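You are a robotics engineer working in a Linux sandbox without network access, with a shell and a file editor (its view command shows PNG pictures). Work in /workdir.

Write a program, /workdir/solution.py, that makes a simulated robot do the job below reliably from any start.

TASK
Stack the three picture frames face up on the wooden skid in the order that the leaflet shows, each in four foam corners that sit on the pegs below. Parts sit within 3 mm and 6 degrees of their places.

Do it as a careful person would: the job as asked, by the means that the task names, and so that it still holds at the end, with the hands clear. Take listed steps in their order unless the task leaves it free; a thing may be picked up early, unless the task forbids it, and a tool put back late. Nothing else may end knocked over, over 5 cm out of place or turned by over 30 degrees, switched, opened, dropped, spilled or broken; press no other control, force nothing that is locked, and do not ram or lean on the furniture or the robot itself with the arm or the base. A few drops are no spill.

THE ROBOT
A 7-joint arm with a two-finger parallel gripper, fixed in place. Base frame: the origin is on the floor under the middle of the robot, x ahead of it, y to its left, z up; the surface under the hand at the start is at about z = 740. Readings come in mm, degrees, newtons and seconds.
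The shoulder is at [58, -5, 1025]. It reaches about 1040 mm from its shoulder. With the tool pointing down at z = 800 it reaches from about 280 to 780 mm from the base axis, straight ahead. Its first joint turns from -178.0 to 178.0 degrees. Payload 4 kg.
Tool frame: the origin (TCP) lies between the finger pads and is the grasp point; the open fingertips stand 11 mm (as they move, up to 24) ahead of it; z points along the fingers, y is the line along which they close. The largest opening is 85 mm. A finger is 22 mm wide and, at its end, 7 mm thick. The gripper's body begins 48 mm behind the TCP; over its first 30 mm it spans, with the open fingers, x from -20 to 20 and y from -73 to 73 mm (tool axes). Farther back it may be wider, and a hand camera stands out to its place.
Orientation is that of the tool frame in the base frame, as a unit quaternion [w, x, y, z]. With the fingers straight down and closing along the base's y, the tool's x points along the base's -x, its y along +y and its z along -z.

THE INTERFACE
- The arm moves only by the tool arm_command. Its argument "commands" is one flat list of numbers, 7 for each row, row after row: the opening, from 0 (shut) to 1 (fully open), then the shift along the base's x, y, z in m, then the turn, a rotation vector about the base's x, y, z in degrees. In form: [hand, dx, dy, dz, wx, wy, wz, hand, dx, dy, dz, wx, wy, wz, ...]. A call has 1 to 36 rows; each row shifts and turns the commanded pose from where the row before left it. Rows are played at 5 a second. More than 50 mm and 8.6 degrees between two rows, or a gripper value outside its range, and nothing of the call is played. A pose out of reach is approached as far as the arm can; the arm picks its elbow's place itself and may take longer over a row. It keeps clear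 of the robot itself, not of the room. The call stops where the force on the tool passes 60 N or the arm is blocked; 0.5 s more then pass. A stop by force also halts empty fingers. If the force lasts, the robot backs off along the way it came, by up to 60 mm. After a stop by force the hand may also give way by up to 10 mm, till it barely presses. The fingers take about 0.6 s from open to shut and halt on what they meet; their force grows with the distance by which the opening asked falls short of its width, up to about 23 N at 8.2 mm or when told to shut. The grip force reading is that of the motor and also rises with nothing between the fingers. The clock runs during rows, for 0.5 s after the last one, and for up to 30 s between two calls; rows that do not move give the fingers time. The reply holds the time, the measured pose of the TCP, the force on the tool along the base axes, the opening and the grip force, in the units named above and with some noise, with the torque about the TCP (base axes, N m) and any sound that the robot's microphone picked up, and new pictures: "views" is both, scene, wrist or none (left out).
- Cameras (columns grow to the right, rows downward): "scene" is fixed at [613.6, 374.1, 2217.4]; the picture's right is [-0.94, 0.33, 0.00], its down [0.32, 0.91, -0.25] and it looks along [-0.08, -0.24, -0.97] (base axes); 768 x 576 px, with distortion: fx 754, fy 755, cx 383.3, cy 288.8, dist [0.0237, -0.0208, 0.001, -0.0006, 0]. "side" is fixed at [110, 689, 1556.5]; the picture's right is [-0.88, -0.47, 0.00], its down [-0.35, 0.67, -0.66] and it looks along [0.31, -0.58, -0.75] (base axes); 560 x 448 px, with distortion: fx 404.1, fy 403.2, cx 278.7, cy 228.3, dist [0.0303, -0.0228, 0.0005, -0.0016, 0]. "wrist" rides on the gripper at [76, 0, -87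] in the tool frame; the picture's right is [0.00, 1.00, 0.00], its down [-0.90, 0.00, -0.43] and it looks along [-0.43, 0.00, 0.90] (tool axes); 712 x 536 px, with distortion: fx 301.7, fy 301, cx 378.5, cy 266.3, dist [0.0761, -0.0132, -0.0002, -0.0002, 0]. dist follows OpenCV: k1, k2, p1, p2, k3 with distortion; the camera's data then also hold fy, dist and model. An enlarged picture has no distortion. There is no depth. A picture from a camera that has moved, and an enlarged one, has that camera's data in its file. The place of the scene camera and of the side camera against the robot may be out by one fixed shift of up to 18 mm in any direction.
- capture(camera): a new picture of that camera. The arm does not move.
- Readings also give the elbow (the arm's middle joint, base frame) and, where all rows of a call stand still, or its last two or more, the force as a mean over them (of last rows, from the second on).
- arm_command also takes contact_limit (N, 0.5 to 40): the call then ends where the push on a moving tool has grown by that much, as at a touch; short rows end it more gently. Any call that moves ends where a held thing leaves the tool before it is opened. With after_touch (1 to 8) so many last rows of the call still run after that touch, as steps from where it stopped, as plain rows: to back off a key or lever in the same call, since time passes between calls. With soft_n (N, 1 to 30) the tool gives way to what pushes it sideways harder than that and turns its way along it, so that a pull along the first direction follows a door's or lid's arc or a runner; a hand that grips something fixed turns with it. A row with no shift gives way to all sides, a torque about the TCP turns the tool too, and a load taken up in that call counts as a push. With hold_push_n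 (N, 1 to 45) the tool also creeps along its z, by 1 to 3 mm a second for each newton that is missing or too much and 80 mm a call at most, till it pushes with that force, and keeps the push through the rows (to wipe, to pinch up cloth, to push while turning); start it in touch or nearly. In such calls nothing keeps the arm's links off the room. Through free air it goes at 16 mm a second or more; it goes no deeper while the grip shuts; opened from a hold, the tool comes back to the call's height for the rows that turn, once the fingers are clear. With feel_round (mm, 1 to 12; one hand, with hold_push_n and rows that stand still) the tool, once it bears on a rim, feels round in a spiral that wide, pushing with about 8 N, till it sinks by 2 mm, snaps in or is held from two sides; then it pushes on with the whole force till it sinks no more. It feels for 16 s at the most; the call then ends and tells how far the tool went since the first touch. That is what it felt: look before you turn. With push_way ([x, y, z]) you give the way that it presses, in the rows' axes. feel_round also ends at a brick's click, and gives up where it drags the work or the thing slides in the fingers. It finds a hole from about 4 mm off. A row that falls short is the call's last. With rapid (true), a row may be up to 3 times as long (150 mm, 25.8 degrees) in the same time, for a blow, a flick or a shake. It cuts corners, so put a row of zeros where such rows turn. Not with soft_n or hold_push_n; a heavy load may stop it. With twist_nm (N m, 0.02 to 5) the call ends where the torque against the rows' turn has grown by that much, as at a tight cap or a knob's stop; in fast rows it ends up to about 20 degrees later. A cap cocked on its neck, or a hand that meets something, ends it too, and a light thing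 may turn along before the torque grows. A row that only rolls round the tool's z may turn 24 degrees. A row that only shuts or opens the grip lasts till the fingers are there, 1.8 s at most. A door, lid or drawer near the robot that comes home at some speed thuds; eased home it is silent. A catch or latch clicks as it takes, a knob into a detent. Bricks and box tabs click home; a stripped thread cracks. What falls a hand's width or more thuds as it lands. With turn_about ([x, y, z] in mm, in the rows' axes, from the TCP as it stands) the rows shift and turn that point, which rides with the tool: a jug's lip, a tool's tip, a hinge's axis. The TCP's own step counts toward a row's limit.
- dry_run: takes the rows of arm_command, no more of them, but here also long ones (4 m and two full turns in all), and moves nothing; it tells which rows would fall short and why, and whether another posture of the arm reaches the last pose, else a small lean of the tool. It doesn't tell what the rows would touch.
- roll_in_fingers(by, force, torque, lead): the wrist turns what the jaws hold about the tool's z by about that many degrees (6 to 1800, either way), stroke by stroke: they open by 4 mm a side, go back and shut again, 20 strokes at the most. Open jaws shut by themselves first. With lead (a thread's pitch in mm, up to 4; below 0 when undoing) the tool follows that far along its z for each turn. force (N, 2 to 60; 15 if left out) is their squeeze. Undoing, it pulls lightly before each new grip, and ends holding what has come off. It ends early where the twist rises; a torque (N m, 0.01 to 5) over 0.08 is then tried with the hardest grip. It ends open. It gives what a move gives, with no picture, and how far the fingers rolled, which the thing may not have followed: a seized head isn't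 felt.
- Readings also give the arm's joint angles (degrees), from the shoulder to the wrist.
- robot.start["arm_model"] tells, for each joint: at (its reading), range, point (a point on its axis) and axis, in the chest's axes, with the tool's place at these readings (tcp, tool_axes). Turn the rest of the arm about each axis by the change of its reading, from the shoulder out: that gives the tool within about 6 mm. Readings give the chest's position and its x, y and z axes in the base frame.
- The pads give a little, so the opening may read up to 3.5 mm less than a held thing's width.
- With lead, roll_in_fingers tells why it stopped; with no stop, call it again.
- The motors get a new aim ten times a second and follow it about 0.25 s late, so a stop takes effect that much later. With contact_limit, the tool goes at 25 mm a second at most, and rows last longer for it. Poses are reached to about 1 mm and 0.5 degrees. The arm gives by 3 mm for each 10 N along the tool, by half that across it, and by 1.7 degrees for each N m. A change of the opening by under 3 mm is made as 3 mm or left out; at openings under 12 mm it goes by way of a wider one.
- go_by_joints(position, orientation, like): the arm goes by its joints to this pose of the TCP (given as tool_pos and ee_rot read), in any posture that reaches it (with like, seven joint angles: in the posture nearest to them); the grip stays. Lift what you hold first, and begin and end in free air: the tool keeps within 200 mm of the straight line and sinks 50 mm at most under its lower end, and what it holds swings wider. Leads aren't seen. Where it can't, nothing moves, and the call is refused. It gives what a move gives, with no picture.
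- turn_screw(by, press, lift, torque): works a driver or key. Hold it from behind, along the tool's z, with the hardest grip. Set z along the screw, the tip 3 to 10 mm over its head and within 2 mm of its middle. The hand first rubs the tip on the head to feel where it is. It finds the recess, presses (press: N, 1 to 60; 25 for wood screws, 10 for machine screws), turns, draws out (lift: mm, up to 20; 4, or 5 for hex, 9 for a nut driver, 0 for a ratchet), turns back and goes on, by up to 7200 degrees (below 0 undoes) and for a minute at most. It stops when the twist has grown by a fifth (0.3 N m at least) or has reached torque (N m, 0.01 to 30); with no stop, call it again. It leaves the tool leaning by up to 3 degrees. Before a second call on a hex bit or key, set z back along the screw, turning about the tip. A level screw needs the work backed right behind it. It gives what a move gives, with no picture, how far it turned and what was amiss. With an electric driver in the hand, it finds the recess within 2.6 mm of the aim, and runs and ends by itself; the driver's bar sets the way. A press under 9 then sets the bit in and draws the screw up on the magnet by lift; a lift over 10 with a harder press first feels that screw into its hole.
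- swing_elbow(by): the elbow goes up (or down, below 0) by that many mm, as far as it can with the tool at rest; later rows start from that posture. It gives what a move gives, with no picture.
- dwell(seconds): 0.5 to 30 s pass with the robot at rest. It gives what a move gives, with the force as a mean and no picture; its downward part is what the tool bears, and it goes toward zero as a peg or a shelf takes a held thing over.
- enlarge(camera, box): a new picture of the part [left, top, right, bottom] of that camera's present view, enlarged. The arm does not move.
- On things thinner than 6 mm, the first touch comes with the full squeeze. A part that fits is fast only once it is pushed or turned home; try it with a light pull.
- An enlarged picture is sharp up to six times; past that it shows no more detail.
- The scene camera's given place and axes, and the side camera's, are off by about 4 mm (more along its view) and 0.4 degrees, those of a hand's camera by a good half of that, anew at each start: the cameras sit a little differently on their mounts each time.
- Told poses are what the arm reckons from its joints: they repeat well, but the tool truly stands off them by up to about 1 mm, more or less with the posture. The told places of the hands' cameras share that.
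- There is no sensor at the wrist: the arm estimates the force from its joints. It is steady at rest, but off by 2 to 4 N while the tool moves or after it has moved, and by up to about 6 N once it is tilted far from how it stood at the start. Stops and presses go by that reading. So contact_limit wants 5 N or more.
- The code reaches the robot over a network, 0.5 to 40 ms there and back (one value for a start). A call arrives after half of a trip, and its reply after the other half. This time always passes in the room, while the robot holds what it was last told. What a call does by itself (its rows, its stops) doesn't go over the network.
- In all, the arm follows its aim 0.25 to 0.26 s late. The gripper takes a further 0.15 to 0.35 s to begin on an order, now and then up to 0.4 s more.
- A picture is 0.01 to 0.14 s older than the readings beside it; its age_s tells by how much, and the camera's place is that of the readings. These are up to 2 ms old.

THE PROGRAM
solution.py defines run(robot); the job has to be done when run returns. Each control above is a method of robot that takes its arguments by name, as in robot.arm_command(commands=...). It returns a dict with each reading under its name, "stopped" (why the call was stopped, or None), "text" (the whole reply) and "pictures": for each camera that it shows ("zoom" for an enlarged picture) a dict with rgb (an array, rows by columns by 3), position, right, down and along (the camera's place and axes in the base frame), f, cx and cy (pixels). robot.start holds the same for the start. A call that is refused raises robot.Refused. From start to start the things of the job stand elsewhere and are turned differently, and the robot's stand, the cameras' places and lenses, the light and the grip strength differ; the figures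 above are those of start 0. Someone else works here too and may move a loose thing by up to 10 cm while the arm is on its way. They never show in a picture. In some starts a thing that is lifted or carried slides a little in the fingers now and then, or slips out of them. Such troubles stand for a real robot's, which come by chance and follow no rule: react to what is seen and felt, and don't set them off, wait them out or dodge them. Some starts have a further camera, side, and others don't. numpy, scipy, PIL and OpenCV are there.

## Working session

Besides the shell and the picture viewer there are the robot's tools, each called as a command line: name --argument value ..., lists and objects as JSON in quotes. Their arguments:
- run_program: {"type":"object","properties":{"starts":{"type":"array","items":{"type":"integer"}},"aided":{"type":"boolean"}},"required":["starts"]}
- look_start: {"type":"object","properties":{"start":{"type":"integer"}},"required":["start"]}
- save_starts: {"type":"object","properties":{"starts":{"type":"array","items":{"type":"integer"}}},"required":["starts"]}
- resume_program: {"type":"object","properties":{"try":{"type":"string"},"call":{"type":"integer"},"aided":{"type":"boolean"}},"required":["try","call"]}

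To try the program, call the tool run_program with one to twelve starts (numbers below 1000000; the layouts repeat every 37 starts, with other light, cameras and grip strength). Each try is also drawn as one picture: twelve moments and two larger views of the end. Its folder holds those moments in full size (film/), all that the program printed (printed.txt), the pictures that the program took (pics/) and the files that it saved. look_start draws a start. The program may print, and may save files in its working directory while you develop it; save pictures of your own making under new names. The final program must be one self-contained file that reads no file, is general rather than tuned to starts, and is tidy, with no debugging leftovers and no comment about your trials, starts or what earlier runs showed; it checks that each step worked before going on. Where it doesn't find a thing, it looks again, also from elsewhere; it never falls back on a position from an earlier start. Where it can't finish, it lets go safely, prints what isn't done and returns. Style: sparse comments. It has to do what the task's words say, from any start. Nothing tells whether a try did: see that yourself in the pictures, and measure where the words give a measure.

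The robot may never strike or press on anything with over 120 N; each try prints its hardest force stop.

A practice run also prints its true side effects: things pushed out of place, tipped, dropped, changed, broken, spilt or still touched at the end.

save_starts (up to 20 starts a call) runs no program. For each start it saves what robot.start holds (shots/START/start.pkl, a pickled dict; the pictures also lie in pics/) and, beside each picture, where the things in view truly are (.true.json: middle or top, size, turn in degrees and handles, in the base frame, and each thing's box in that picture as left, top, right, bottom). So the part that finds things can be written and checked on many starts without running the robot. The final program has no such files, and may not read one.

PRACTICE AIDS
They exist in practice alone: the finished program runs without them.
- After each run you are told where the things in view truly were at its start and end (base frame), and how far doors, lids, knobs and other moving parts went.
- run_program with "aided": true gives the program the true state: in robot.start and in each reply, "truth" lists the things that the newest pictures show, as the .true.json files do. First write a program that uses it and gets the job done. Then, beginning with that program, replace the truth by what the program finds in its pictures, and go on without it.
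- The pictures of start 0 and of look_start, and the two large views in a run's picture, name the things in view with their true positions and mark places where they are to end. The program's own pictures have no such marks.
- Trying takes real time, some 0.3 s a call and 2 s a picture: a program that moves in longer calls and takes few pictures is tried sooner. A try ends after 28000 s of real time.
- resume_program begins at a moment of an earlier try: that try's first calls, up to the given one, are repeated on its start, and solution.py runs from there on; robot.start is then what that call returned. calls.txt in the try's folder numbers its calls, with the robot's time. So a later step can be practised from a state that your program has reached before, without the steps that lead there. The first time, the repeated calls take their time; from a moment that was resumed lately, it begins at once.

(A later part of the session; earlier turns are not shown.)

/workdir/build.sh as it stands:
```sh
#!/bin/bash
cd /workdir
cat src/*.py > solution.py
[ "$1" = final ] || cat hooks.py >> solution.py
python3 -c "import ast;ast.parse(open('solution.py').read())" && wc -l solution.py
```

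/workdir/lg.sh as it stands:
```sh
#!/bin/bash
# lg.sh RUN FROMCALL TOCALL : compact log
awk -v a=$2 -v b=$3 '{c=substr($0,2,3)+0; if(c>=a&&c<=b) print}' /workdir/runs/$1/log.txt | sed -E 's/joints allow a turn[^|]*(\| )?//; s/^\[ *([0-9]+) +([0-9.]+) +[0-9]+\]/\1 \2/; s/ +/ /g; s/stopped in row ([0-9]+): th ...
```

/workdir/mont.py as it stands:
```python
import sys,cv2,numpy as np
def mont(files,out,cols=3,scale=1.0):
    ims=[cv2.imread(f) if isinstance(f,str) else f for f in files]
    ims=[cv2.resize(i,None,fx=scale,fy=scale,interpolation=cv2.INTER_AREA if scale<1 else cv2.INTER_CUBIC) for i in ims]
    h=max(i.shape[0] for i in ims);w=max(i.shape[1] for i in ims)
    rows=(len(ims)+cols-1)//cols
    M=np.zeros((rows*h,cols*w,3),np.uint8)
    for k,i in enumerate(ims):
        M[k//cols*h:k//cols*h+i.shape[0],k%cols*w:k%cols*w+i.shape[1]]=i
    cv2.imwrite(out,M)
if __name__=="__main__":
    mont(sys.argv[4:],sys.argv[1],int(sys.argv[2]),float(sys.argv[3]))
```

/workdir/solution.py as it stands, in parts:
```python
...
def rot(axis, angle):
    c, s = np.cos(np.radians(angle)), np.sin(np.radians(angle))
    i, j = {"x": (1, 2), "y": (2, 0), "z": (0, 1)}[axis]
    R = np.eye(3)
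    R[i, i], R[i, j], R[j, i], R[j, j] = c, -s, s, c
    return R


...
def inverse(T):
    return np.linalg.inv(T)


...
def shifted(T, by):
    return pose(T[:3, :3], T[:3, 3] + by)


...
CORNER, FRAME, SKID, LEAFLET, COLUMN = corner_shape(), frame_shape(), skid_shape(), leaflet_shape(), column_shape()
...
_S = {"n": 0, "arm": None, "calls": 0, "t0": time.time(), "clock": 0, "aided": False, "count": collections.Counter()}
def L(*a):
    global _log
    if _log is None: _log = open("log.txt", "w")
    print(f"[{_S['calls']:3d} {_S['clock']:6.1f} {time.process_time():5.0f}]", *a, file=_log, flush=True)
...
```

```bash
cd /workdir && ./lg.sh 020_start88 336 372 | cut -c1-170; cat dev.py
```

```text
336 581.4 fit measure_held v 120 sup 0.71 share 0.58 [409.9 -14.5 842.7] yaw -89.9 tilt 0.3 d [-0.2 -0.2 0.1 -0.2 0.1 0.1]
336 581.4 < line_up [409.4 -14.3 830.5] yaw -90.0 tilt 0.2
336 581.4 > press_home [409.4 -14.3 830.5] yaw -90.0 tilt 0.2
337 583.2 . a 6 [411.4 1.8 858.2] F [0.3, 1.0, 2.2] op 47.5 5.2 [ 6 22 8 120 -4 38 -86] 
338 583.2 fit measure_held v 121 sup 0.72 share 0.58 [410.4 -14.3 830. ] yaw -90.0 tilt 0.3 d [ 0. 0.1 0.3 0.5 0.2 -0.1]
338 583.2 < press_home True
338 583.2 > let_go
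339 584.9 . a 4 [411.5 1.6 856.9] F [0.4, 0.3, -0.5] op 64.5 0.1 [ 6 22 8 120 -4 38 -86] 
340 586.6 . a 6 [410.9 1.8 911.4] F [0.0, 1.0, -0.1] op 64.5 0.1 [ 7 16 9 116 -3 48 -87] 
340 586.6 < let_go <corner [410.4 -14.3 830. ] yaw -90.0 tilt 0.3>
341 587.8 . a 3 [408.9 45.8 912.2] F [-0.9, -0.9, -0.2] op 64.5 0.0 [ 13 16 7 115 -3 49 -94] 
342 587.8 > add_to_stack <corner [410.4 -14.3 830. ] yaw -90.0 tilt 0.3> [71.8 51.8 62. ] yaw 180.0 tilt 0.0
342 587.8 > choose corner [[-71.8 51.8 62. ] yaw -90.0 tilt 0.0]
342 587.8 < choose [<corner [ 590.2 -579.9 743. ] yaw 127.6 tilt 0.4>, <plan w48.0 o64.0 c0.0 lean 15 roll -5 slot None>, [[-71.8 51.8 62. ] yaw -90.0 tilt 0.0]]
343 594.9 . a 29 [ 591.5 -583. 839.7] F [1.1, 1.0, -0.8] op 64.5 0.0 [-46 70 4 25 -2 70 -4] 
343 594.9 > scan
344 594.9 > locate <corner [ 590.2 -579.9 743. ] yaw 127.6 tilt 0.4>
345 594.9 best locate v 124 C sup 0.78 share 0.51 [ 592.2 -581.9 741.3] yaw 127.6 tilt 0.3
345 594.9 > take <corner [ 592.2 -581.9 741.3] yaw 127.6 tilt 0.3> [[-3.3 0. 27.9] yaw 180.0 tilt 165.0, 48.0, 64.0] [ 594.4 -584.5 769.2] yaw -52.3 tilt 165.2
346 597.3 . a 2 [ 590.3 -578.4 839.4] F [1.2, -0.1, 0.0] op 64.5 0.0 [-46 69 4 28 -2 68 -5] 
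347 601.1 . a 16 [ 593.8 -584.9 768.2] F [0.8, 0.8, 0.9] op 64.5 0.1 [-46 75 4 27 -3 63 -5] 
348 602.8 . a 4 [ 593.9 -584.9 768.4] F [1.0, 0.8, 0.6] op 52.4 0.0 [-46 75 4 27 -3 63 -5] 
349 604.5 . a 4 [ 593.9 -584.9 768.5] F [0.9, 0.8, 0.8] op 47.5 5.5 [-46 75 4 27 -3 63 -5] 
350 606.1 . a 5 [ 593.6 -584.2 828.1] F [0.7, 1.0, -0.1] op 47.5 5.2 [-46 72 4 23 -3 70 -5] 
350 606.1 > set_down
351 609.6 . a 10 [ 446.1 -448.1 831.4] F [0.9, 0.6, -0.8] op 45.6 0.0 [-39 42 12 89 -1 36 -27] stopped in row 8: the held thing left the tool; the commanded pose is now t
351 609.6 ! TROUBLE in set_down the corner slipped out of the fingers
351 609.6 PRINT Setback: the corner slipped out of the fingers.
351 609.6 > take_stock
352 610.8 . a 3 [ 445.8 -448.4 891.6] F [1.5, -0.5, -0.9] op 45.1 0.2 [-38 37 12 86 -1 44 -27] 
353 612.5 . a 4 [ 445.7 -448.4 891.7] F [1.6, -0.3, -1.1] op 85.3 0.1 [-38 37 12 86 -1 44 -27] 
353 612.5 > look_around [ 446.1 -448.1 831.4]
354 617.2 . a 21 [ 402.2 -486.4 1009.6] F [0.6, -0.3, -0.4] op 85.3 0.0 [-69 45 -22 49 6 89 93] 
355 619.0 . go_by 0 [ 402. -486.4 1009.5] F [-0.6, 0.3, 0.5] op 85.3 0.1 [-60 44 -1 49 -9 89 101] 
355 619.0 > scan
357 619.0 best find_corner v 126 C sup 0.44 share 0.68 [ 532.3 -536.4 757.6] yaw -42.3 tilt 9.3
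358 619.0 best tumbled_fits v 127 C sup 0.69 share 0.48 [ 517.7 -525. 766.2] yaw 58.5 tilt 89.9
358 619.0 best tumbled_fits v 127 C sup 0.69 share 0.48 [ 517.7 -525. 766.2] yaw 60.8 tilt 89.9
359 619.0 best tumbled_fits v 128 C sup 0.44 share 0.47 [ 678.3 -659.5 786.8] yaw 90.1 tilt 144.9
359 619.0 best tumbled_fits v 128 C sup 0.52 share 0.31 [ 660.5 -631.2 788.6] yaw -30.0 tilt 60.5
360 619.0 best tumbled_fits v 129 C sup 0.32 share 0.63 [ 259. -572.4 775.3] yaw 146.0 tilt 144.1
360 619.0 best tumbled_fits v 129 C sup 0.42 share 0.63 [ 300.1 -581.8 766.6] yaw -75.2 tilt 60.4
360 619.0 missing {'corner': 1} NEW <corner? [ 517.7 -525. 766.2] yaw 60.8 tilt 89.9>
361 651.5 . a 31 [ 436.8 -348.8 1012.7] F [0.3, 0.0, -1.8] op 85.3 0.0 [ 0 25 50 93 -10 55 -91] 
362 652.7 . a 3 [ 437.3 -348.5 1051.2] F [0.7, 0.7, -0.8] op 85.3 0.1 [ 0 23 51 88 -8 61 -91] 
363 655.6 . go_by 0 [ 437.5 -348.3 1051.3] F [0.4, -0.5, -2.3] op 85.3 0.0 [ -33 18 2 86 14 62 -111] 
364 656.8 . a 3 [ 436.4 -348.6 1012.5] F [-0.4, 0.0, 0.5] op 85.3 0.1 [ -32 20 3 92 16 56 -113] 
364 656.8 > scan
365 656.8 > locate <corner? [ 517.7 -525. 766.2] yaw 60.8 tilt 89.9>
366 656.8 best locate v 131 C sup 0.80 share 0.63 [ 516.9 -523.8 766.6] yaw -176.9 tilt 89.3
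366 656.8 best tumbled_fits v 131 C sup 0.80 share 0.63 [ 516.9 -523.8 766.6] yaw -176.9 tilt 89.3
366 656.8 best tumbled_fits v 131 C sup 0.80 share 0.63 [ 516.9 -523.7 766.7] yaw -176.7 tilt 89.3
366 656.8 now <corner [ 516.9 -523.7 766.7] yaw -176.7 tilt 89.3>
366 656.8 > check_stack
367 672.9 . a 36 [ 449.1 -143.6 1035.3] F [-0.3, -0.5, -0.8] op 85.3 0.1 [-63 26 -54 88 11 77 87] 
368 673.7 . a 1 [ 449.3 -143.5 1035.2] F [-0.4, -0.2, -0.9] op 85.3 0.0 [-63 26 -54 88 11 77 87] 
369 674.8 . a 3 [ 449.3 -143.1 1078.2] F [0.4, -0.5, -0.8] op 85.3 0.1 [-63 24 -54 81 9 84 88] 
370 678.0 . go_by 0 [ 449.4 -142.9 1078.4] F [-1.1, 0.7, -1.0] op 85.3 0.1 [-28 16 0 83 -10 84 106] 
371 679.1 . a 3 [ 449.1 -143.6 1032.5] F [0.2, -0.2, 0.1] op 85.3 0.1 [-28 17 0 90 -10 76 108] 
372 679.1 fit measure_stack v 132 sup 0.43 share 0.45 [460.4 -85.6 767.1] yaw 89.9 tilt 0.2 d [-0.6 0.7 0.1 -0. 0.2 -0.1]
372 679.1 fit measure_stack v 132 sup 0.43 share 0.45 [460.4 -85.6 767.1] yaw 89.9 tilt 0.2 d [-0.6 0.7 0.1 -0. 0.2 -0.1]
372 679.1 fit measure_stack v 132 sup 0.20 share 0.46 [440.3 -66.2 767.9] yaw -179.8 tilt 0.0 d [ 0.3 -3.9 0.9 0. 0. 3.2]
372 679.1 fit measure_stack v 132 sup 0.19 share 0.45 [ 440.5 -105. 767.5] yaw -0.4 tilt 0.0 d [-2.6 -0.7 0.5 -0. -0. -0.3]
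372 679.1 fit measure_stack v 132 sup 0.14 share 0.45 [442.8 -67.9 766.6] yaw 2.2 tilt 0.1 d [-0.2 0.3 -0.4 0.1 0. -0.7]
import pickle,glob,sys,json,time
for f in sorted(glob.glob('/workdir/src/*.py')): exec(compile(open(f).read(),f,'exec'))
from mont import mont
np.set_printoptions(suppress=True,precision=2,linewidth=200)
def truth(s):
    T={}
    for f in glob.glob(f'/workdir/shots/{s}/pics/*.true.json'):
        for t in json.load(open(f))['things']: T[(t['name'],tuple(t['centre']))]=t
    return list(T.values())
def load(f,op=85):
    p=pickle.load(open(f,'rb')); return View(p,told_camera(p),[(hand_shape(op),pose(p['R'],p['tool_pos']))])
def shape_of(n): return CORNER if n=='corner' else FRAME
def lv(run,n):
    d=pickle.load(open(f'/workdir/runs/{run}/v{n:03d}.pkl','rb')); p=d['pic']; p['rgb']=cv2.imdecode(p['png'],1)
    v=View(p,d['camera'],[(hand_shape(round(d['opening'])),d['tool'])]); v.d=d; v.tool=d['tool']; v.st=d['state']; v.n=n; return v
def bench(v):
    class A: pass
    a=A(); a.tool=v.tool; a.opening=v.d['opening']; a.mount=v.d['mount']; a.look=lambda: v; a.zoom=lambda p: v
    a.viewpoint=lambda *x: Arm.viewpoint(a,*x)
    b=Job(a); st=v.st
    b.loose=[Thing(shape_of(n),T,n) for n,T in st['loose']]
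    if st['stack'] is not None: b.stack=Thing(SKID,st['stack'],'skid')
    if st['leaflet'] is not None: b.leaflet=Thing(LEAFLET,st['leaflet'],'leaflet')
    if st['placed']: b.set_placed([Thing(shape_of(n),T,n) for n,T in st['placed']])
    if st['held']: b.held=Thing(shape_of(st['held']),None,st['held']); b.in_hand=st['in_hand']; b.grasp=Grasp(inverse(b.in_hand),st['width'],st["width"]+16,st["width"]-3,np.round(inverse(b.in_hand)[:3,1])*(st['held']=='corner'),0)
    return b
def dots(im,view,P,col,sc=1,r=1.5):
    for (u,v) in view.project(P): cv2.circle(im,(int(((u+.5)*sc-.5)*16),int(((v+.5)*sc-.5)*16)),int(r*16),col,-1,cv2.LINE_AA,4)
def draw(view,shape,T,others=(),sc=1,im=None,r=1.2):
    if im is None: im=cv2.resize(view.rgb[:,:,::-1],None,fx=sc,fy=sc,interpolation=cv2.INTER_CUBIC)
    m=EdgeMatch(view,shape,T,1.5,others); P,_,_,tr=m.pair(T,.5)
    dots(im,view,P[tr>.3],(255,0,0),sc,r); dots(im,view,P[tr<=.3],(0,0,255),sc,r)
    return im
def show(run,ns,out='/workdir/v/a.png',cols=3,scale=.8,over=True):
    ims=[]
    for n in ns:
        v=lv(run,n); b=bench(v); im=v.rgb[:,:,::-1].copy()
        if over:
            for t in [*b.loose,b.stack]:
                if t: draw(v,t.shape,t.T,b.screens(t),im=im)
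            if b.held: draw(v,b.held.shape,v.tool@b.in_hand,im=im)
        cv2.putText(im,f'{n} call {v.d["call"]}',(5,20),0,.7,(255,0,255),2); ims.append(im)
    mont(ims,out,cols,scale)
if __name__=='__main__':
    a=sys.argv[1:]; over='-r' not in a; a=[x for x in a if x!='-r']
    show(a[0],[int(x) for x in a[1:]],over=over,cols=3 if len(a)-1 not in (2,4) else 2)
```

```bash
cd /workdir && cat inj_drop.py; cat > inj_aim.py <<'E'

def inject(s, name, count, *a):
    if name != "press_home": return
    rng = np.random.default_rng(abs(int(sum(_S["key"]) * 10)) + 77 * count)
    if _S.get("last_injected") == len(s.placed): return
    _S["last_injected"] = len(s.placed)
    size = rng.uniform(1.5, 4.5) if s.held.shape is CORNER else rng.uniform(2, 6)
    off = rot("z", rng.uniform(0, 360)) @ [size, 0, 0]
    L("INJECT", s.held.name, off)
    s.in_hand = inverse(s.arm.tool) @ shifted(s.arm.tool @ s.in_hand, off)
E
./build.sh && cat inj_aim.py >> solution.py
```

```text
# ---- injected drops over the stack (aided runs only)
_I = {"rng": None, "done": set()}
def inject(job, name, count, *args):
    if _I["rng"] is None:
        start = int(re.search(r"start(\d+)", os.getcwd()).group(1)); _I["rng"] = np.random.default_rng(start)
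        r = _I["rng"]; _I["at"] = set(int(x) for x in r.choice(range(1, 15), 4, replace=False)); L("INJECT plan", _I["at"])
    r = _I["rng"]; k = len(job.placed)
    if name == "press_home" and k in _I["at"] and k not in _I["done"]:
        _I["done"].add(k); arm = job.arm
        top = job.stack.bounds[:, 2].max() + 15 + r.uniform(0, 20)
        arm.follow([shifted(arm.tool, UP * max(0, top - job.held_bounds()[:, 2].min()))])
        c = job.held_bounds().mean(axis=0); s = 0.6 if job.held.shape is FRAME else 1
        aim = apply(job.stack.T, [r.uniform(-105, 105) * s, r.uniform(-85, 85) * s, 0]); d = (aim - c) * [1, 1, 0]
        v = rot("z", r.uniform(0, 360))[:, 0]
        a, b = shifted(arm.tool, d - 25 * v), shifted(arm.tool, d + 35 * v)
        if min(job.room(T, job.load_points(), job.obstacles()) for T in (a, b)) < 8: L("INJECT skipped"); return
        arm.follow([a]); arm.asked = job.grasp.opening
        arm.follow([b], pace=16); arm.play([np.zeros(6)] * 4)
        L("INJECT dropped", job.held.name, "level", k, "aim", apply(inverse(job.stack.T), aim))
        job.check_hold()
1883 solution.py
```

run_program --starts '[113,115,118,123]' --aided true

```text
start 113: the program ran to its end; ended at 1131 s after 689 calls; force stops 0; side effects: none; picture: runs/021_start113/film.png
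truly, at the start (base frame, mm): wooden skid middle [450.0, -37.0, 757.0], turned -87.0 degrees; foam stacking corner middle [391.0, -215.0, 765.0], turned -49.0 degrees; foam stacking corner middle [309.0, -87.0, 759.0], turned -141.0 degrees; foam stacking corner middle [593.0, 7.0, 759.0], turned -87.0 degrees; foam stacking corner middle [697.0, -486.0, 759.0], turned -38.0 degrees; black picture frame middle [377.0, 185.0, 754.0], turned -5.0 degrees; foam stacking corner middle [293.0, -292.0, 764.0], turned -121.0 degrees; foam stacking corner middle [423.0, -295.0, 765.0], turned -88.0 degrees; foam stacking corner middle [513.0, -297.0, 765.0], turned -64.0 degrees; foam stacking corner middle [523.0, -201.0, 765.0], turned 55.0 degrees; red picture frame middle [555.0, 246.0, 754.0], turned -95.0 degrees; foam stacking corner middle [326.0, -406.0, 765.0], turned -142.0 degrees; foam stacking corner middle [732.0, -341.0, 759.0], turned -177.0 degrees; foam stacking corner middle [595.0, -216.0, 765.0], turned -1.0 degrees; foam stacking corner middle [430.0, -465.0, 759.0], turned -15.0 degrees; gold picture frame middle [375.0, 407.0, 754.0], turned 66.0 degrees
truly, at the end (base frame, mm): wooden skid middle [449.0, -37.0, 757.0], turned -87.0 degrees; foam stacking corner middle [401.0, -111.0, 786.0], turned 3.0 degrees; foam stacking corner middle [504.0, -106.0, 786.0], turned 93.0 degrees; foam stacking corner middle [498.0, 38.0, 786.0], turned -178.0 degrees; foam stacking corner middle [400.0, -111.0, 848.0], turned 3.0 degrees; black picture frame middle [448.0, -37.0, 789.0], turned -87.0 degrees; foam stacking corner middle [400.0, -111.0, 817.0], turned 3.0 degrees; foam stacking corner middle [499.0, 38.0, 817.0], turned -178.0 degrees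; foam stacking corner middle [393.0, 33.0, 817.0], turned -87.0 degrees; foam stacking corner middle [394.0, 33.0, 786.0], turned -87.0 degrees; red picture frame middle [448.0, -37.0, 820.0], turned -88.0 degrees; foam stacking corner middle [504.0, -107.0, 848.0], turned 94.0 degrees; foam stacking corner middle [499.0, 38.0, 848.0], turned -178.0 degrees; foam stacking corner middle [504.0, -107.0, 817.0], turned 94.0 degrees; foam stacking corner middle [393.0, 34.0, 848.0], turned -87.0 degrees; gold picture frame middle [448.0, -35.0, 851.0], turned 92.0 degrees
Setback: the black frame does not go into its place.
Setback: the red frame does not go into its place.
Setback: a corner for the frame is out of its place.
Done: the three frames are stacked.
calls 689 clock 1127.1 cpu 253 real 1749

start 115: the program ran to its end; ended at 738 s after 487 calls; force stops 0; side effects: none; picture: runs/021_start115/film.png
truly, at the start (base frame, mm): wooden skid middle [535.0, 37.0, 757.0], turned 2.0 degrees; foam stacking corner middle [367.0, -162.0, 765.0], turned -168.0 degrees; foam stacking corner middle [477.0, -89.0, 765.0], turned -87.0 degrees; foam stacking corner middle [347.0, 12.0, 759.0], turned 116.0 degrees; foam stacking corner middle [565.0, 192.0, 763.0], turned -17.0 degrees; black picture frame middle [403.0, 265.0, 754.0], turned -163.0 degrees; foam stacking corner middle [630.0, -334.0, 763.0], turned -103.0 degrees; foam stacking corner middle [473.0, -195.0, 765.0], turned -88.0 degrees; foam stacking corner middle [543.0, -188.0, 765.0], turned 101.0 degrees; foam stacking corner middle [805.0, -246.0, 759.0], turned 29.0 degrees; red picture frame middle [626.0, 419.0, 754.0], turned -19.0 degrees; foam stacking corner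 middle [474.0, -308.0, 765.0], turned -69.0 degrees; foam stacking corner middle [504.0, -450.0, 759.0], turned 167.0 degrees; foam stacking corner middle [553.0, -275.0, 765.0], turned 93.0 degrees; foam stacking corner middle [645.0, -236.0, 765.0], turned 48.0 degrees; gold picture frame middle [362.0, 464.0, 753.0], turned -92.0 degrees
truly, at the end (base frame, mm): wooden skid middle [535.0, 36.0, 757.0], turned 2.0 degrees; foam stacking corner middle [608.0, -13.0, 817.0], turned 92.0 degrees; foam stacking corner middle [465.0, -18.0, 786.0], turned 2.0 degrees; foam stacking corner middle [605.0, 91.0, 786.0], turned -178.0 degrees; foam stacking corner middle [608.0, -13.0, 786.0], turned 92.0 degrees; black picture frame middle [535.0, 37.0, 789.0], turned -178.0 degrees; foam stacking corner middle [608.0, -13.0, 848.0], turned 92.0 degrees; foam stacking corner middle [465.0, -18.0, 817.0], turned 2.0 degrees; foam stacking corner middle [461.0, 86.0, 786.0], turned -88.0 degrees; foam stacking corner middle [605.0, 91.0, 848.0], turned -178.0 degrees; red picture frame middle [535.0, 37.0, 820.0], turned 2.0 degrees; foam stacking corner middle [465.0, -18.0, 848.0], turned 2.0 degrees; foam stacking corner middle [461.0, 87.0, 848.0], turned -88.0 degrees; foam stacking corner middle [461.0, 87.0, 817.0], turned -88.0 degrees; foam stacking corner middle [605.0, 91.0, 817.0], turned -178.0 degrees; gold picture frame middle [535.0, 37.0, 851.0], turned -178.0 degrees
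Done: the three frames are stacked.
calls 487 clock 735.0 cpu 116 real 1143

start 118: the program ran to its end; ended at 779 s after 515 calls; force stops 0; side effects: none; picture: runs/021_start118/film.png
truly, at the start (base frame, mm): wooden skid middle [348.0, 442.0, 757.0], turned -54.0 degrees; foam stacking corner middle [297.0, 273.0, 759.0], turned 112.0 degrees; foam stacking corner middle [619.0, 32.0, 759.0], turned -112.0 degrees; foam stacking corner middle [482.0, 315.0, 765.0], turned 73.0 degrees; foam stacking corner middle [534.0, 378.0, 765.0], turned -15.0 degrees; black picture frame middle [151.0, 540.0, 754.0], turned 45.0 degrees; foam stacking corner middle [406.0, 126.0, 759.0], turned 137.0 degrees; foam stacking corner middle [508.0, 232.0, 765.0], turned -43.0 degrees; foam stacking corner middle [564.0, 288.0, 765.0], turned -46.0 degrees; foam stacking corner middle [840.0, 330.0, 759.0], turned 80.0 degrees; red picture frame middle [218.0, 716.0, 754.0], turned -45.0 degrees; foam stacking corner middle [537.0, 108.0, 765.0], turned 133.0 degrees; foam stacking corner middle [603.0, 148.0, 764.0], turned 84.0 degrees; foam stacking corner middle [786.0, 198.0, 759.0], turned -23.0 degrees; foam stacking corner middle [683.0, 315.0, 765.0], turned 94.0 degrees; gold picture frame middle [4.0, 659.0, 754.0], turned 89.0 degrees
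truly, at the end (base frame, mm): wooden skid middle [348.0, 442.0, 757.0], turned -54.0 degrees; foam stacking corner middle [433.0, 415.0, 786.0], turned 126.0 degrees; foam stacking corner middle [348.0, 531.0, 848.0], turned -143.0 degrees; foam stacking corner middle [348.0, 531.0, 786.0], turned -143.0 degrees; foam stacking corner middle [264.0, 470.0, 786.0], turned -54.0 degrees; black picture frame middle [349.0, 441.0, 789.0], turned 126.0 degrees; foam stacking corner middle [348.0, 531.0, 817.0], turned -143.0 degrees; foam stacking corner middle [350.0, 353.0, 786.0], turned 36.0 degrees; foam stacking corner middle [434.0, 415.0, 817.0], turned 127.0 degrees; foam stacking corner middle [350.0, 352.0, 848.0], turned 36.0 degrees; red picture frame middle [350.0, 441.0, 820.0], turned 127.0 degrees; foam stacking corner middle [350.0, 353.0, 817.0], turned 36.0 degrees; foam stacking corner middle [434.0, 414.0, 848.0], turned 127.0 degrees; foam stacking corner middle [263.0, 470.0, 848.0], turned -54.0 degrees; foam stacking corner middle [264.0, 470.0, 817.0], turned -54.0 degrees; gold picture frame middle [349.0, 442.0, 851.0], turned 126.0 degrees
Done: the three frames are stacked.
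calls 515 clock 775.7 cpu 113 real 1224

start 123: the program ran to its end; ended at 760 s after 503 calls; force stops 0; side effects: none; picture: runs/021_start123/film.png
truly, at the start (base frame, mm): wooden skid middle [423.0, 303.0, 757.0], turned -45.0 degrees; foam stacking corner middle [378.0, 131.0, 759.0], turned -148.0 degrees; foam stacking corner middle [730.0, -40.0, 759.0], turned -120.0 degrees; foam stacking corner middle [878.0, 125.0, 759.0], turned 45.0 degrees; foam stacking corner middle [545.0, 155.0, 765.0], turned -57.0 degrees; black picture frame middle [205.0, 363.0, 754.0], turned -145.0 degrees; foam stacking corner middle [273.0, 237.0, 759.0], turned 93.0 degrees; foam stacking corner middle [578.0, 91.0, 765.0], turned -43.0 degrees; foam stacking corner middle [635.0, 147.0, 765.0], turned -46.0 degrees; foam stacking corner middle [554.0, 376.0, 759.0], turned 64.0 degrees; red picture frame middle [268.0, 666.0, 754.0], turned 41.0 degrees; foam stacking corner middle [632.0, -62.0, 762.0], turned -76.0 degrees; foam stacking corner middle [552.0, 17.0, 765.0], turned 17.0 degrees; foam stacking corner middle [863.0, 240.0, 759.0], turned -61.0 degrees; foam stacking corner middle [699.0, 209.0, 765.0], turned 180.0 degrees; gold picture frame middle [111.0, 537.0, 754.0], turned -74.0 degrees
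truly, at the end (base frame, mm): wooden skid middle [423.0, 303.0, 757.0], turned -45.0 degrees; foam stacking corner middle [335.0, 319.0, 786.0], turned -45.0 degrees; foam stacking corner middle [336.0, 318.0, 848.0], turned -46.0 degrees; foam stacking corner middle [436.0, 216.0, 848.0], turned 45.0 degrees; foam stacking corner middle [436.0, 217.0, 786.0], turned 45.0 degrees; black picture frame middle [423.0, 304.0, 789.0], turned -45.0 degrees; foam stacking corner middle [409.0, 390.0, 786.0], turned -135.0 degrees; foam stacking corner middle [409.0, 390.0, 817.0], turned -135.0 degrees; foam stacking corner middle [511.0, 289.0, 817.0], turned 135.0 degrees; foam stacking corner middle [510.0, 289.0, 786.0], turned 135.0 degrees; red picture frame middle [422.0, 304.0, 820.0], turned 135.0 degrees; foam stacking corner middle [512.0, 289.0, 848.0], turned 134.0 degrees; foam stacking corner middle [436.0, 217.0, 817.0], turned 45.0 degrees; foam stacking corner middle [409.0, 391.0, 848.0], turned -135.0 degrees; foam stacking corner middle [335.0, 318.0, 817.0], turned -46.0 degrees; gold picture frame middle [423.0, 304.0, 851.0], turned -45.0 degrees
Done: the three frames are stacked.
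calls 503 clock 757.3 cpu 118 real 1153
```

```bash
cd /workdir && grep -nE "TROUBLE|PRINT|INJECT|< press_home|loosen|< line_up" runs/021_start113/log.txt | cut -c1-150 | sed -E 's/ +/ /g' | awk 'NR>=18 && NR<=100'
```

```text
240:[153 232.5 46] < press_home True
274:[171 262.8 50] < line_up [450. -35.8 781.4] yaw 92.9 tilt 0.3
276:[171 262.8 50] INJECT black [-4.8 -3.2 0. ]
279:[173 265.2 50] < press_home False
359:[210 315.6 63] ! TROUBLE in put the black frame does not go into its place
360:[210 315.6 63] PRINT Setback: the black frame does not go into its place.
412:[238 368.3 70] < line_up [449.8 -36. 781.5] yaw 92.9 tilt 0.2
418:[242 373.4 70] < press_home True
448:[262 404.6 73] < line_up [ 505.8 -104.9 799.3] yaw 93.1 tilt 0.2
450:[262 404.6 73] INJECT corner [ 2.1 -2.5 0. ]
453:[264 407.0 73] < press_home False
463:[271 413.7 73] < line_up [ 506. -104.4 799.4] yaw 93.2 tilt 0.1
469:[275 417.6 73] < press_home True
497:[293 447.8 77] < line_up [497.6 38. 799.7] yaw -177.5 tilt 0.1
499:[293 447.8 77] INJECT corner [1.1 2.3 0. ]
502:[295 450.3 77] < press_home False
512:[302 456.8 78] < line_up [497.8 38.1 799.6] yaw -177.5 tilt 0.3
516:[304 458.6 78] < press_home True
544:[322 488.9 81] < line_up [394.1 33. 799.8] yaw -87.0 tilt 0.1
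546:[322 488.9 81] INJECT corner [-0.4 -2.8 0. ]
550:[325 492.2 81] < press_home False
560:[332 498.8 82] < line_up [394. 32.9 800. ] yaw -87.0 tilt 0.1
565:[335 501.6 82] < press_home True
594:[354 533.9 86] < line_up [ 401.7 -108.9 799.2] yaw 3.2 tilt 0.1
596:[354 533.9 86] INJECT corner [ 2.9 -1.3 0. ]
599:[356 536.5 86] < press_home False
609:[363 543.1 86] < line_up [ 401.4 -108.9 799.4] yaw 3.2 tilt 0.1
613:[365 545.0 86] < press_home True
647:[383 577.8 92] < line_up [450.1 -35. 812.4] yaw 92.6 tilt 0.1
649:[383 577.8 92] INJECT red [ 4.3 -3.1 0. ]
652:[385 580.5 92] < press_home False
670:[391 589.3 97] < line_up [450.1 -34.9 812.8] yaw 92.8 tilt 0.1
675:[394 594.4 97] < press_home False
693:[400 602.9 101] < line_up [450.2 -34.6 812.4] yaw 92.8 tilt 0.3
697:[402 607.1 101] < press_home False
715:[408 615.4 106] < line_up [450.2 -35.1 812.3] yaw 92.8 tilt 0.2
719:[410 619.4 106] < press_home False
737:[416 628.4 111] < line_up [449.8 -34.8 812. ] yaw 92.9 tilt 0.2
741:[418 632.5 111] < press_home False
759:[424 643.1 119] < line_up [449.8 -35.1 812.1] yaw 93.0 tilt 0.2
764:[427 648.7 119] < press_home False
782:[433 659.6 126] < line_up [449.6 -35.2 811.8] yaw 92.9 tilt 0.3
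787:[436 664.4 126] < press_home False
805:[442 674.4 133] < line_up [449.8 -35. 812. ] yaw 92.9 tilt 0.3
808:[443 678.4 133] < press_home False
810:[444 679.6 133] ! TROUBLE in put the red frame does not go into its place
811:[444 679.6 133] PRINT Setback: the red frame does not go into its place.
873:[469 730.7 148] < line_up [450. -34.5 813.1] yaw 92.7 tilt 0.4
878:[472 734.7 148] < press_home True
907:[491 768.1 153] < line_up [ 504.6 -105.4 830.4] yaw 92.8 tilt 0.2
909:[491 768.1 153] INJECT corner [ 2.2 -1.5 0. ]
913:[494 771.6 153] < press_home False
923:[501 778.3 153] < line_up [ 504.3 -105.2 830.1] yaw 92.9 tilt 0.1
929:[505 782.0 153] < press_home True
957:[523 813.2 156] < line_up [499.2 38.9 830.8] yaw -177.9 tilt 0.1
959:[523 813.2 156] INJECT corner [-0.2 1.8 0. ]
963:[526 816.7 156] < press_home False
973:[533 823.3 157] < line_up [499.3 39.3 830.6] yaw -178.0 tilt 0.3
978:[536 826.1 157] < press_home True
1006:[554 860.9 162] < line_up [393.6 33.4 831.5] yaw -87.1 tilt 0.0
1008:[554 860.9 162] INJECT corner [-0.3 2.9 0. ]
1012:[557 864.4 162] < press_home False
1022:[564 871.0 163] < line_up [393.4 33.7 831.9] yaw -87.3 tilt 0.2
1026:[566 873.1 163] < press_home True
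1054:[584 905.3 166] < line_up [ 400.5 -109.9 830.2] yaw 2.9 tilt 0.1
1056:[584 905.3 166] INJECT corner [3.8 1.6 0. ]
1060:[587 908.7 166] < press_home False
1070:[594 916.5 167] < line_up [ 400.6 -110.1 830.2] yaw 2.8 tilt 0.3
1076:[598 920.3 167] < press_home True
1110:[614 954.8 176] ! TROUBLE in put a corner for the frame is out of its place
1111:[614 954.8 176] PRINT Setback: a corner for the frame is out of its place.
1167:[634 993.8 193] > loosen [<corner? [-71.8 -51.8 62. ] yaw 0.0 tilt 0.0>]
1210:[656 1074.1 242] < line_up [ 504.5 -105.8 830.2] yaw 94.3 tilt 0.4
1215:[659 1076.9 242] < press_home True
1254:[678 1111.3 249] < line_up [450.1 -36.1 844.1] yaw 92.3 tilt 0.2
1256:[678 1111.3 249] INJECT gold [ 1.9 -1.9 0. ]
1261:[682 1116.2 249] < press_home True
1291:[689 1127.1 253] PRINT Done: the three frames are stacked.
1292:[689 1127.1 253] PRINT calls 689 clock 1127.1 cpu 253 real 1749
```

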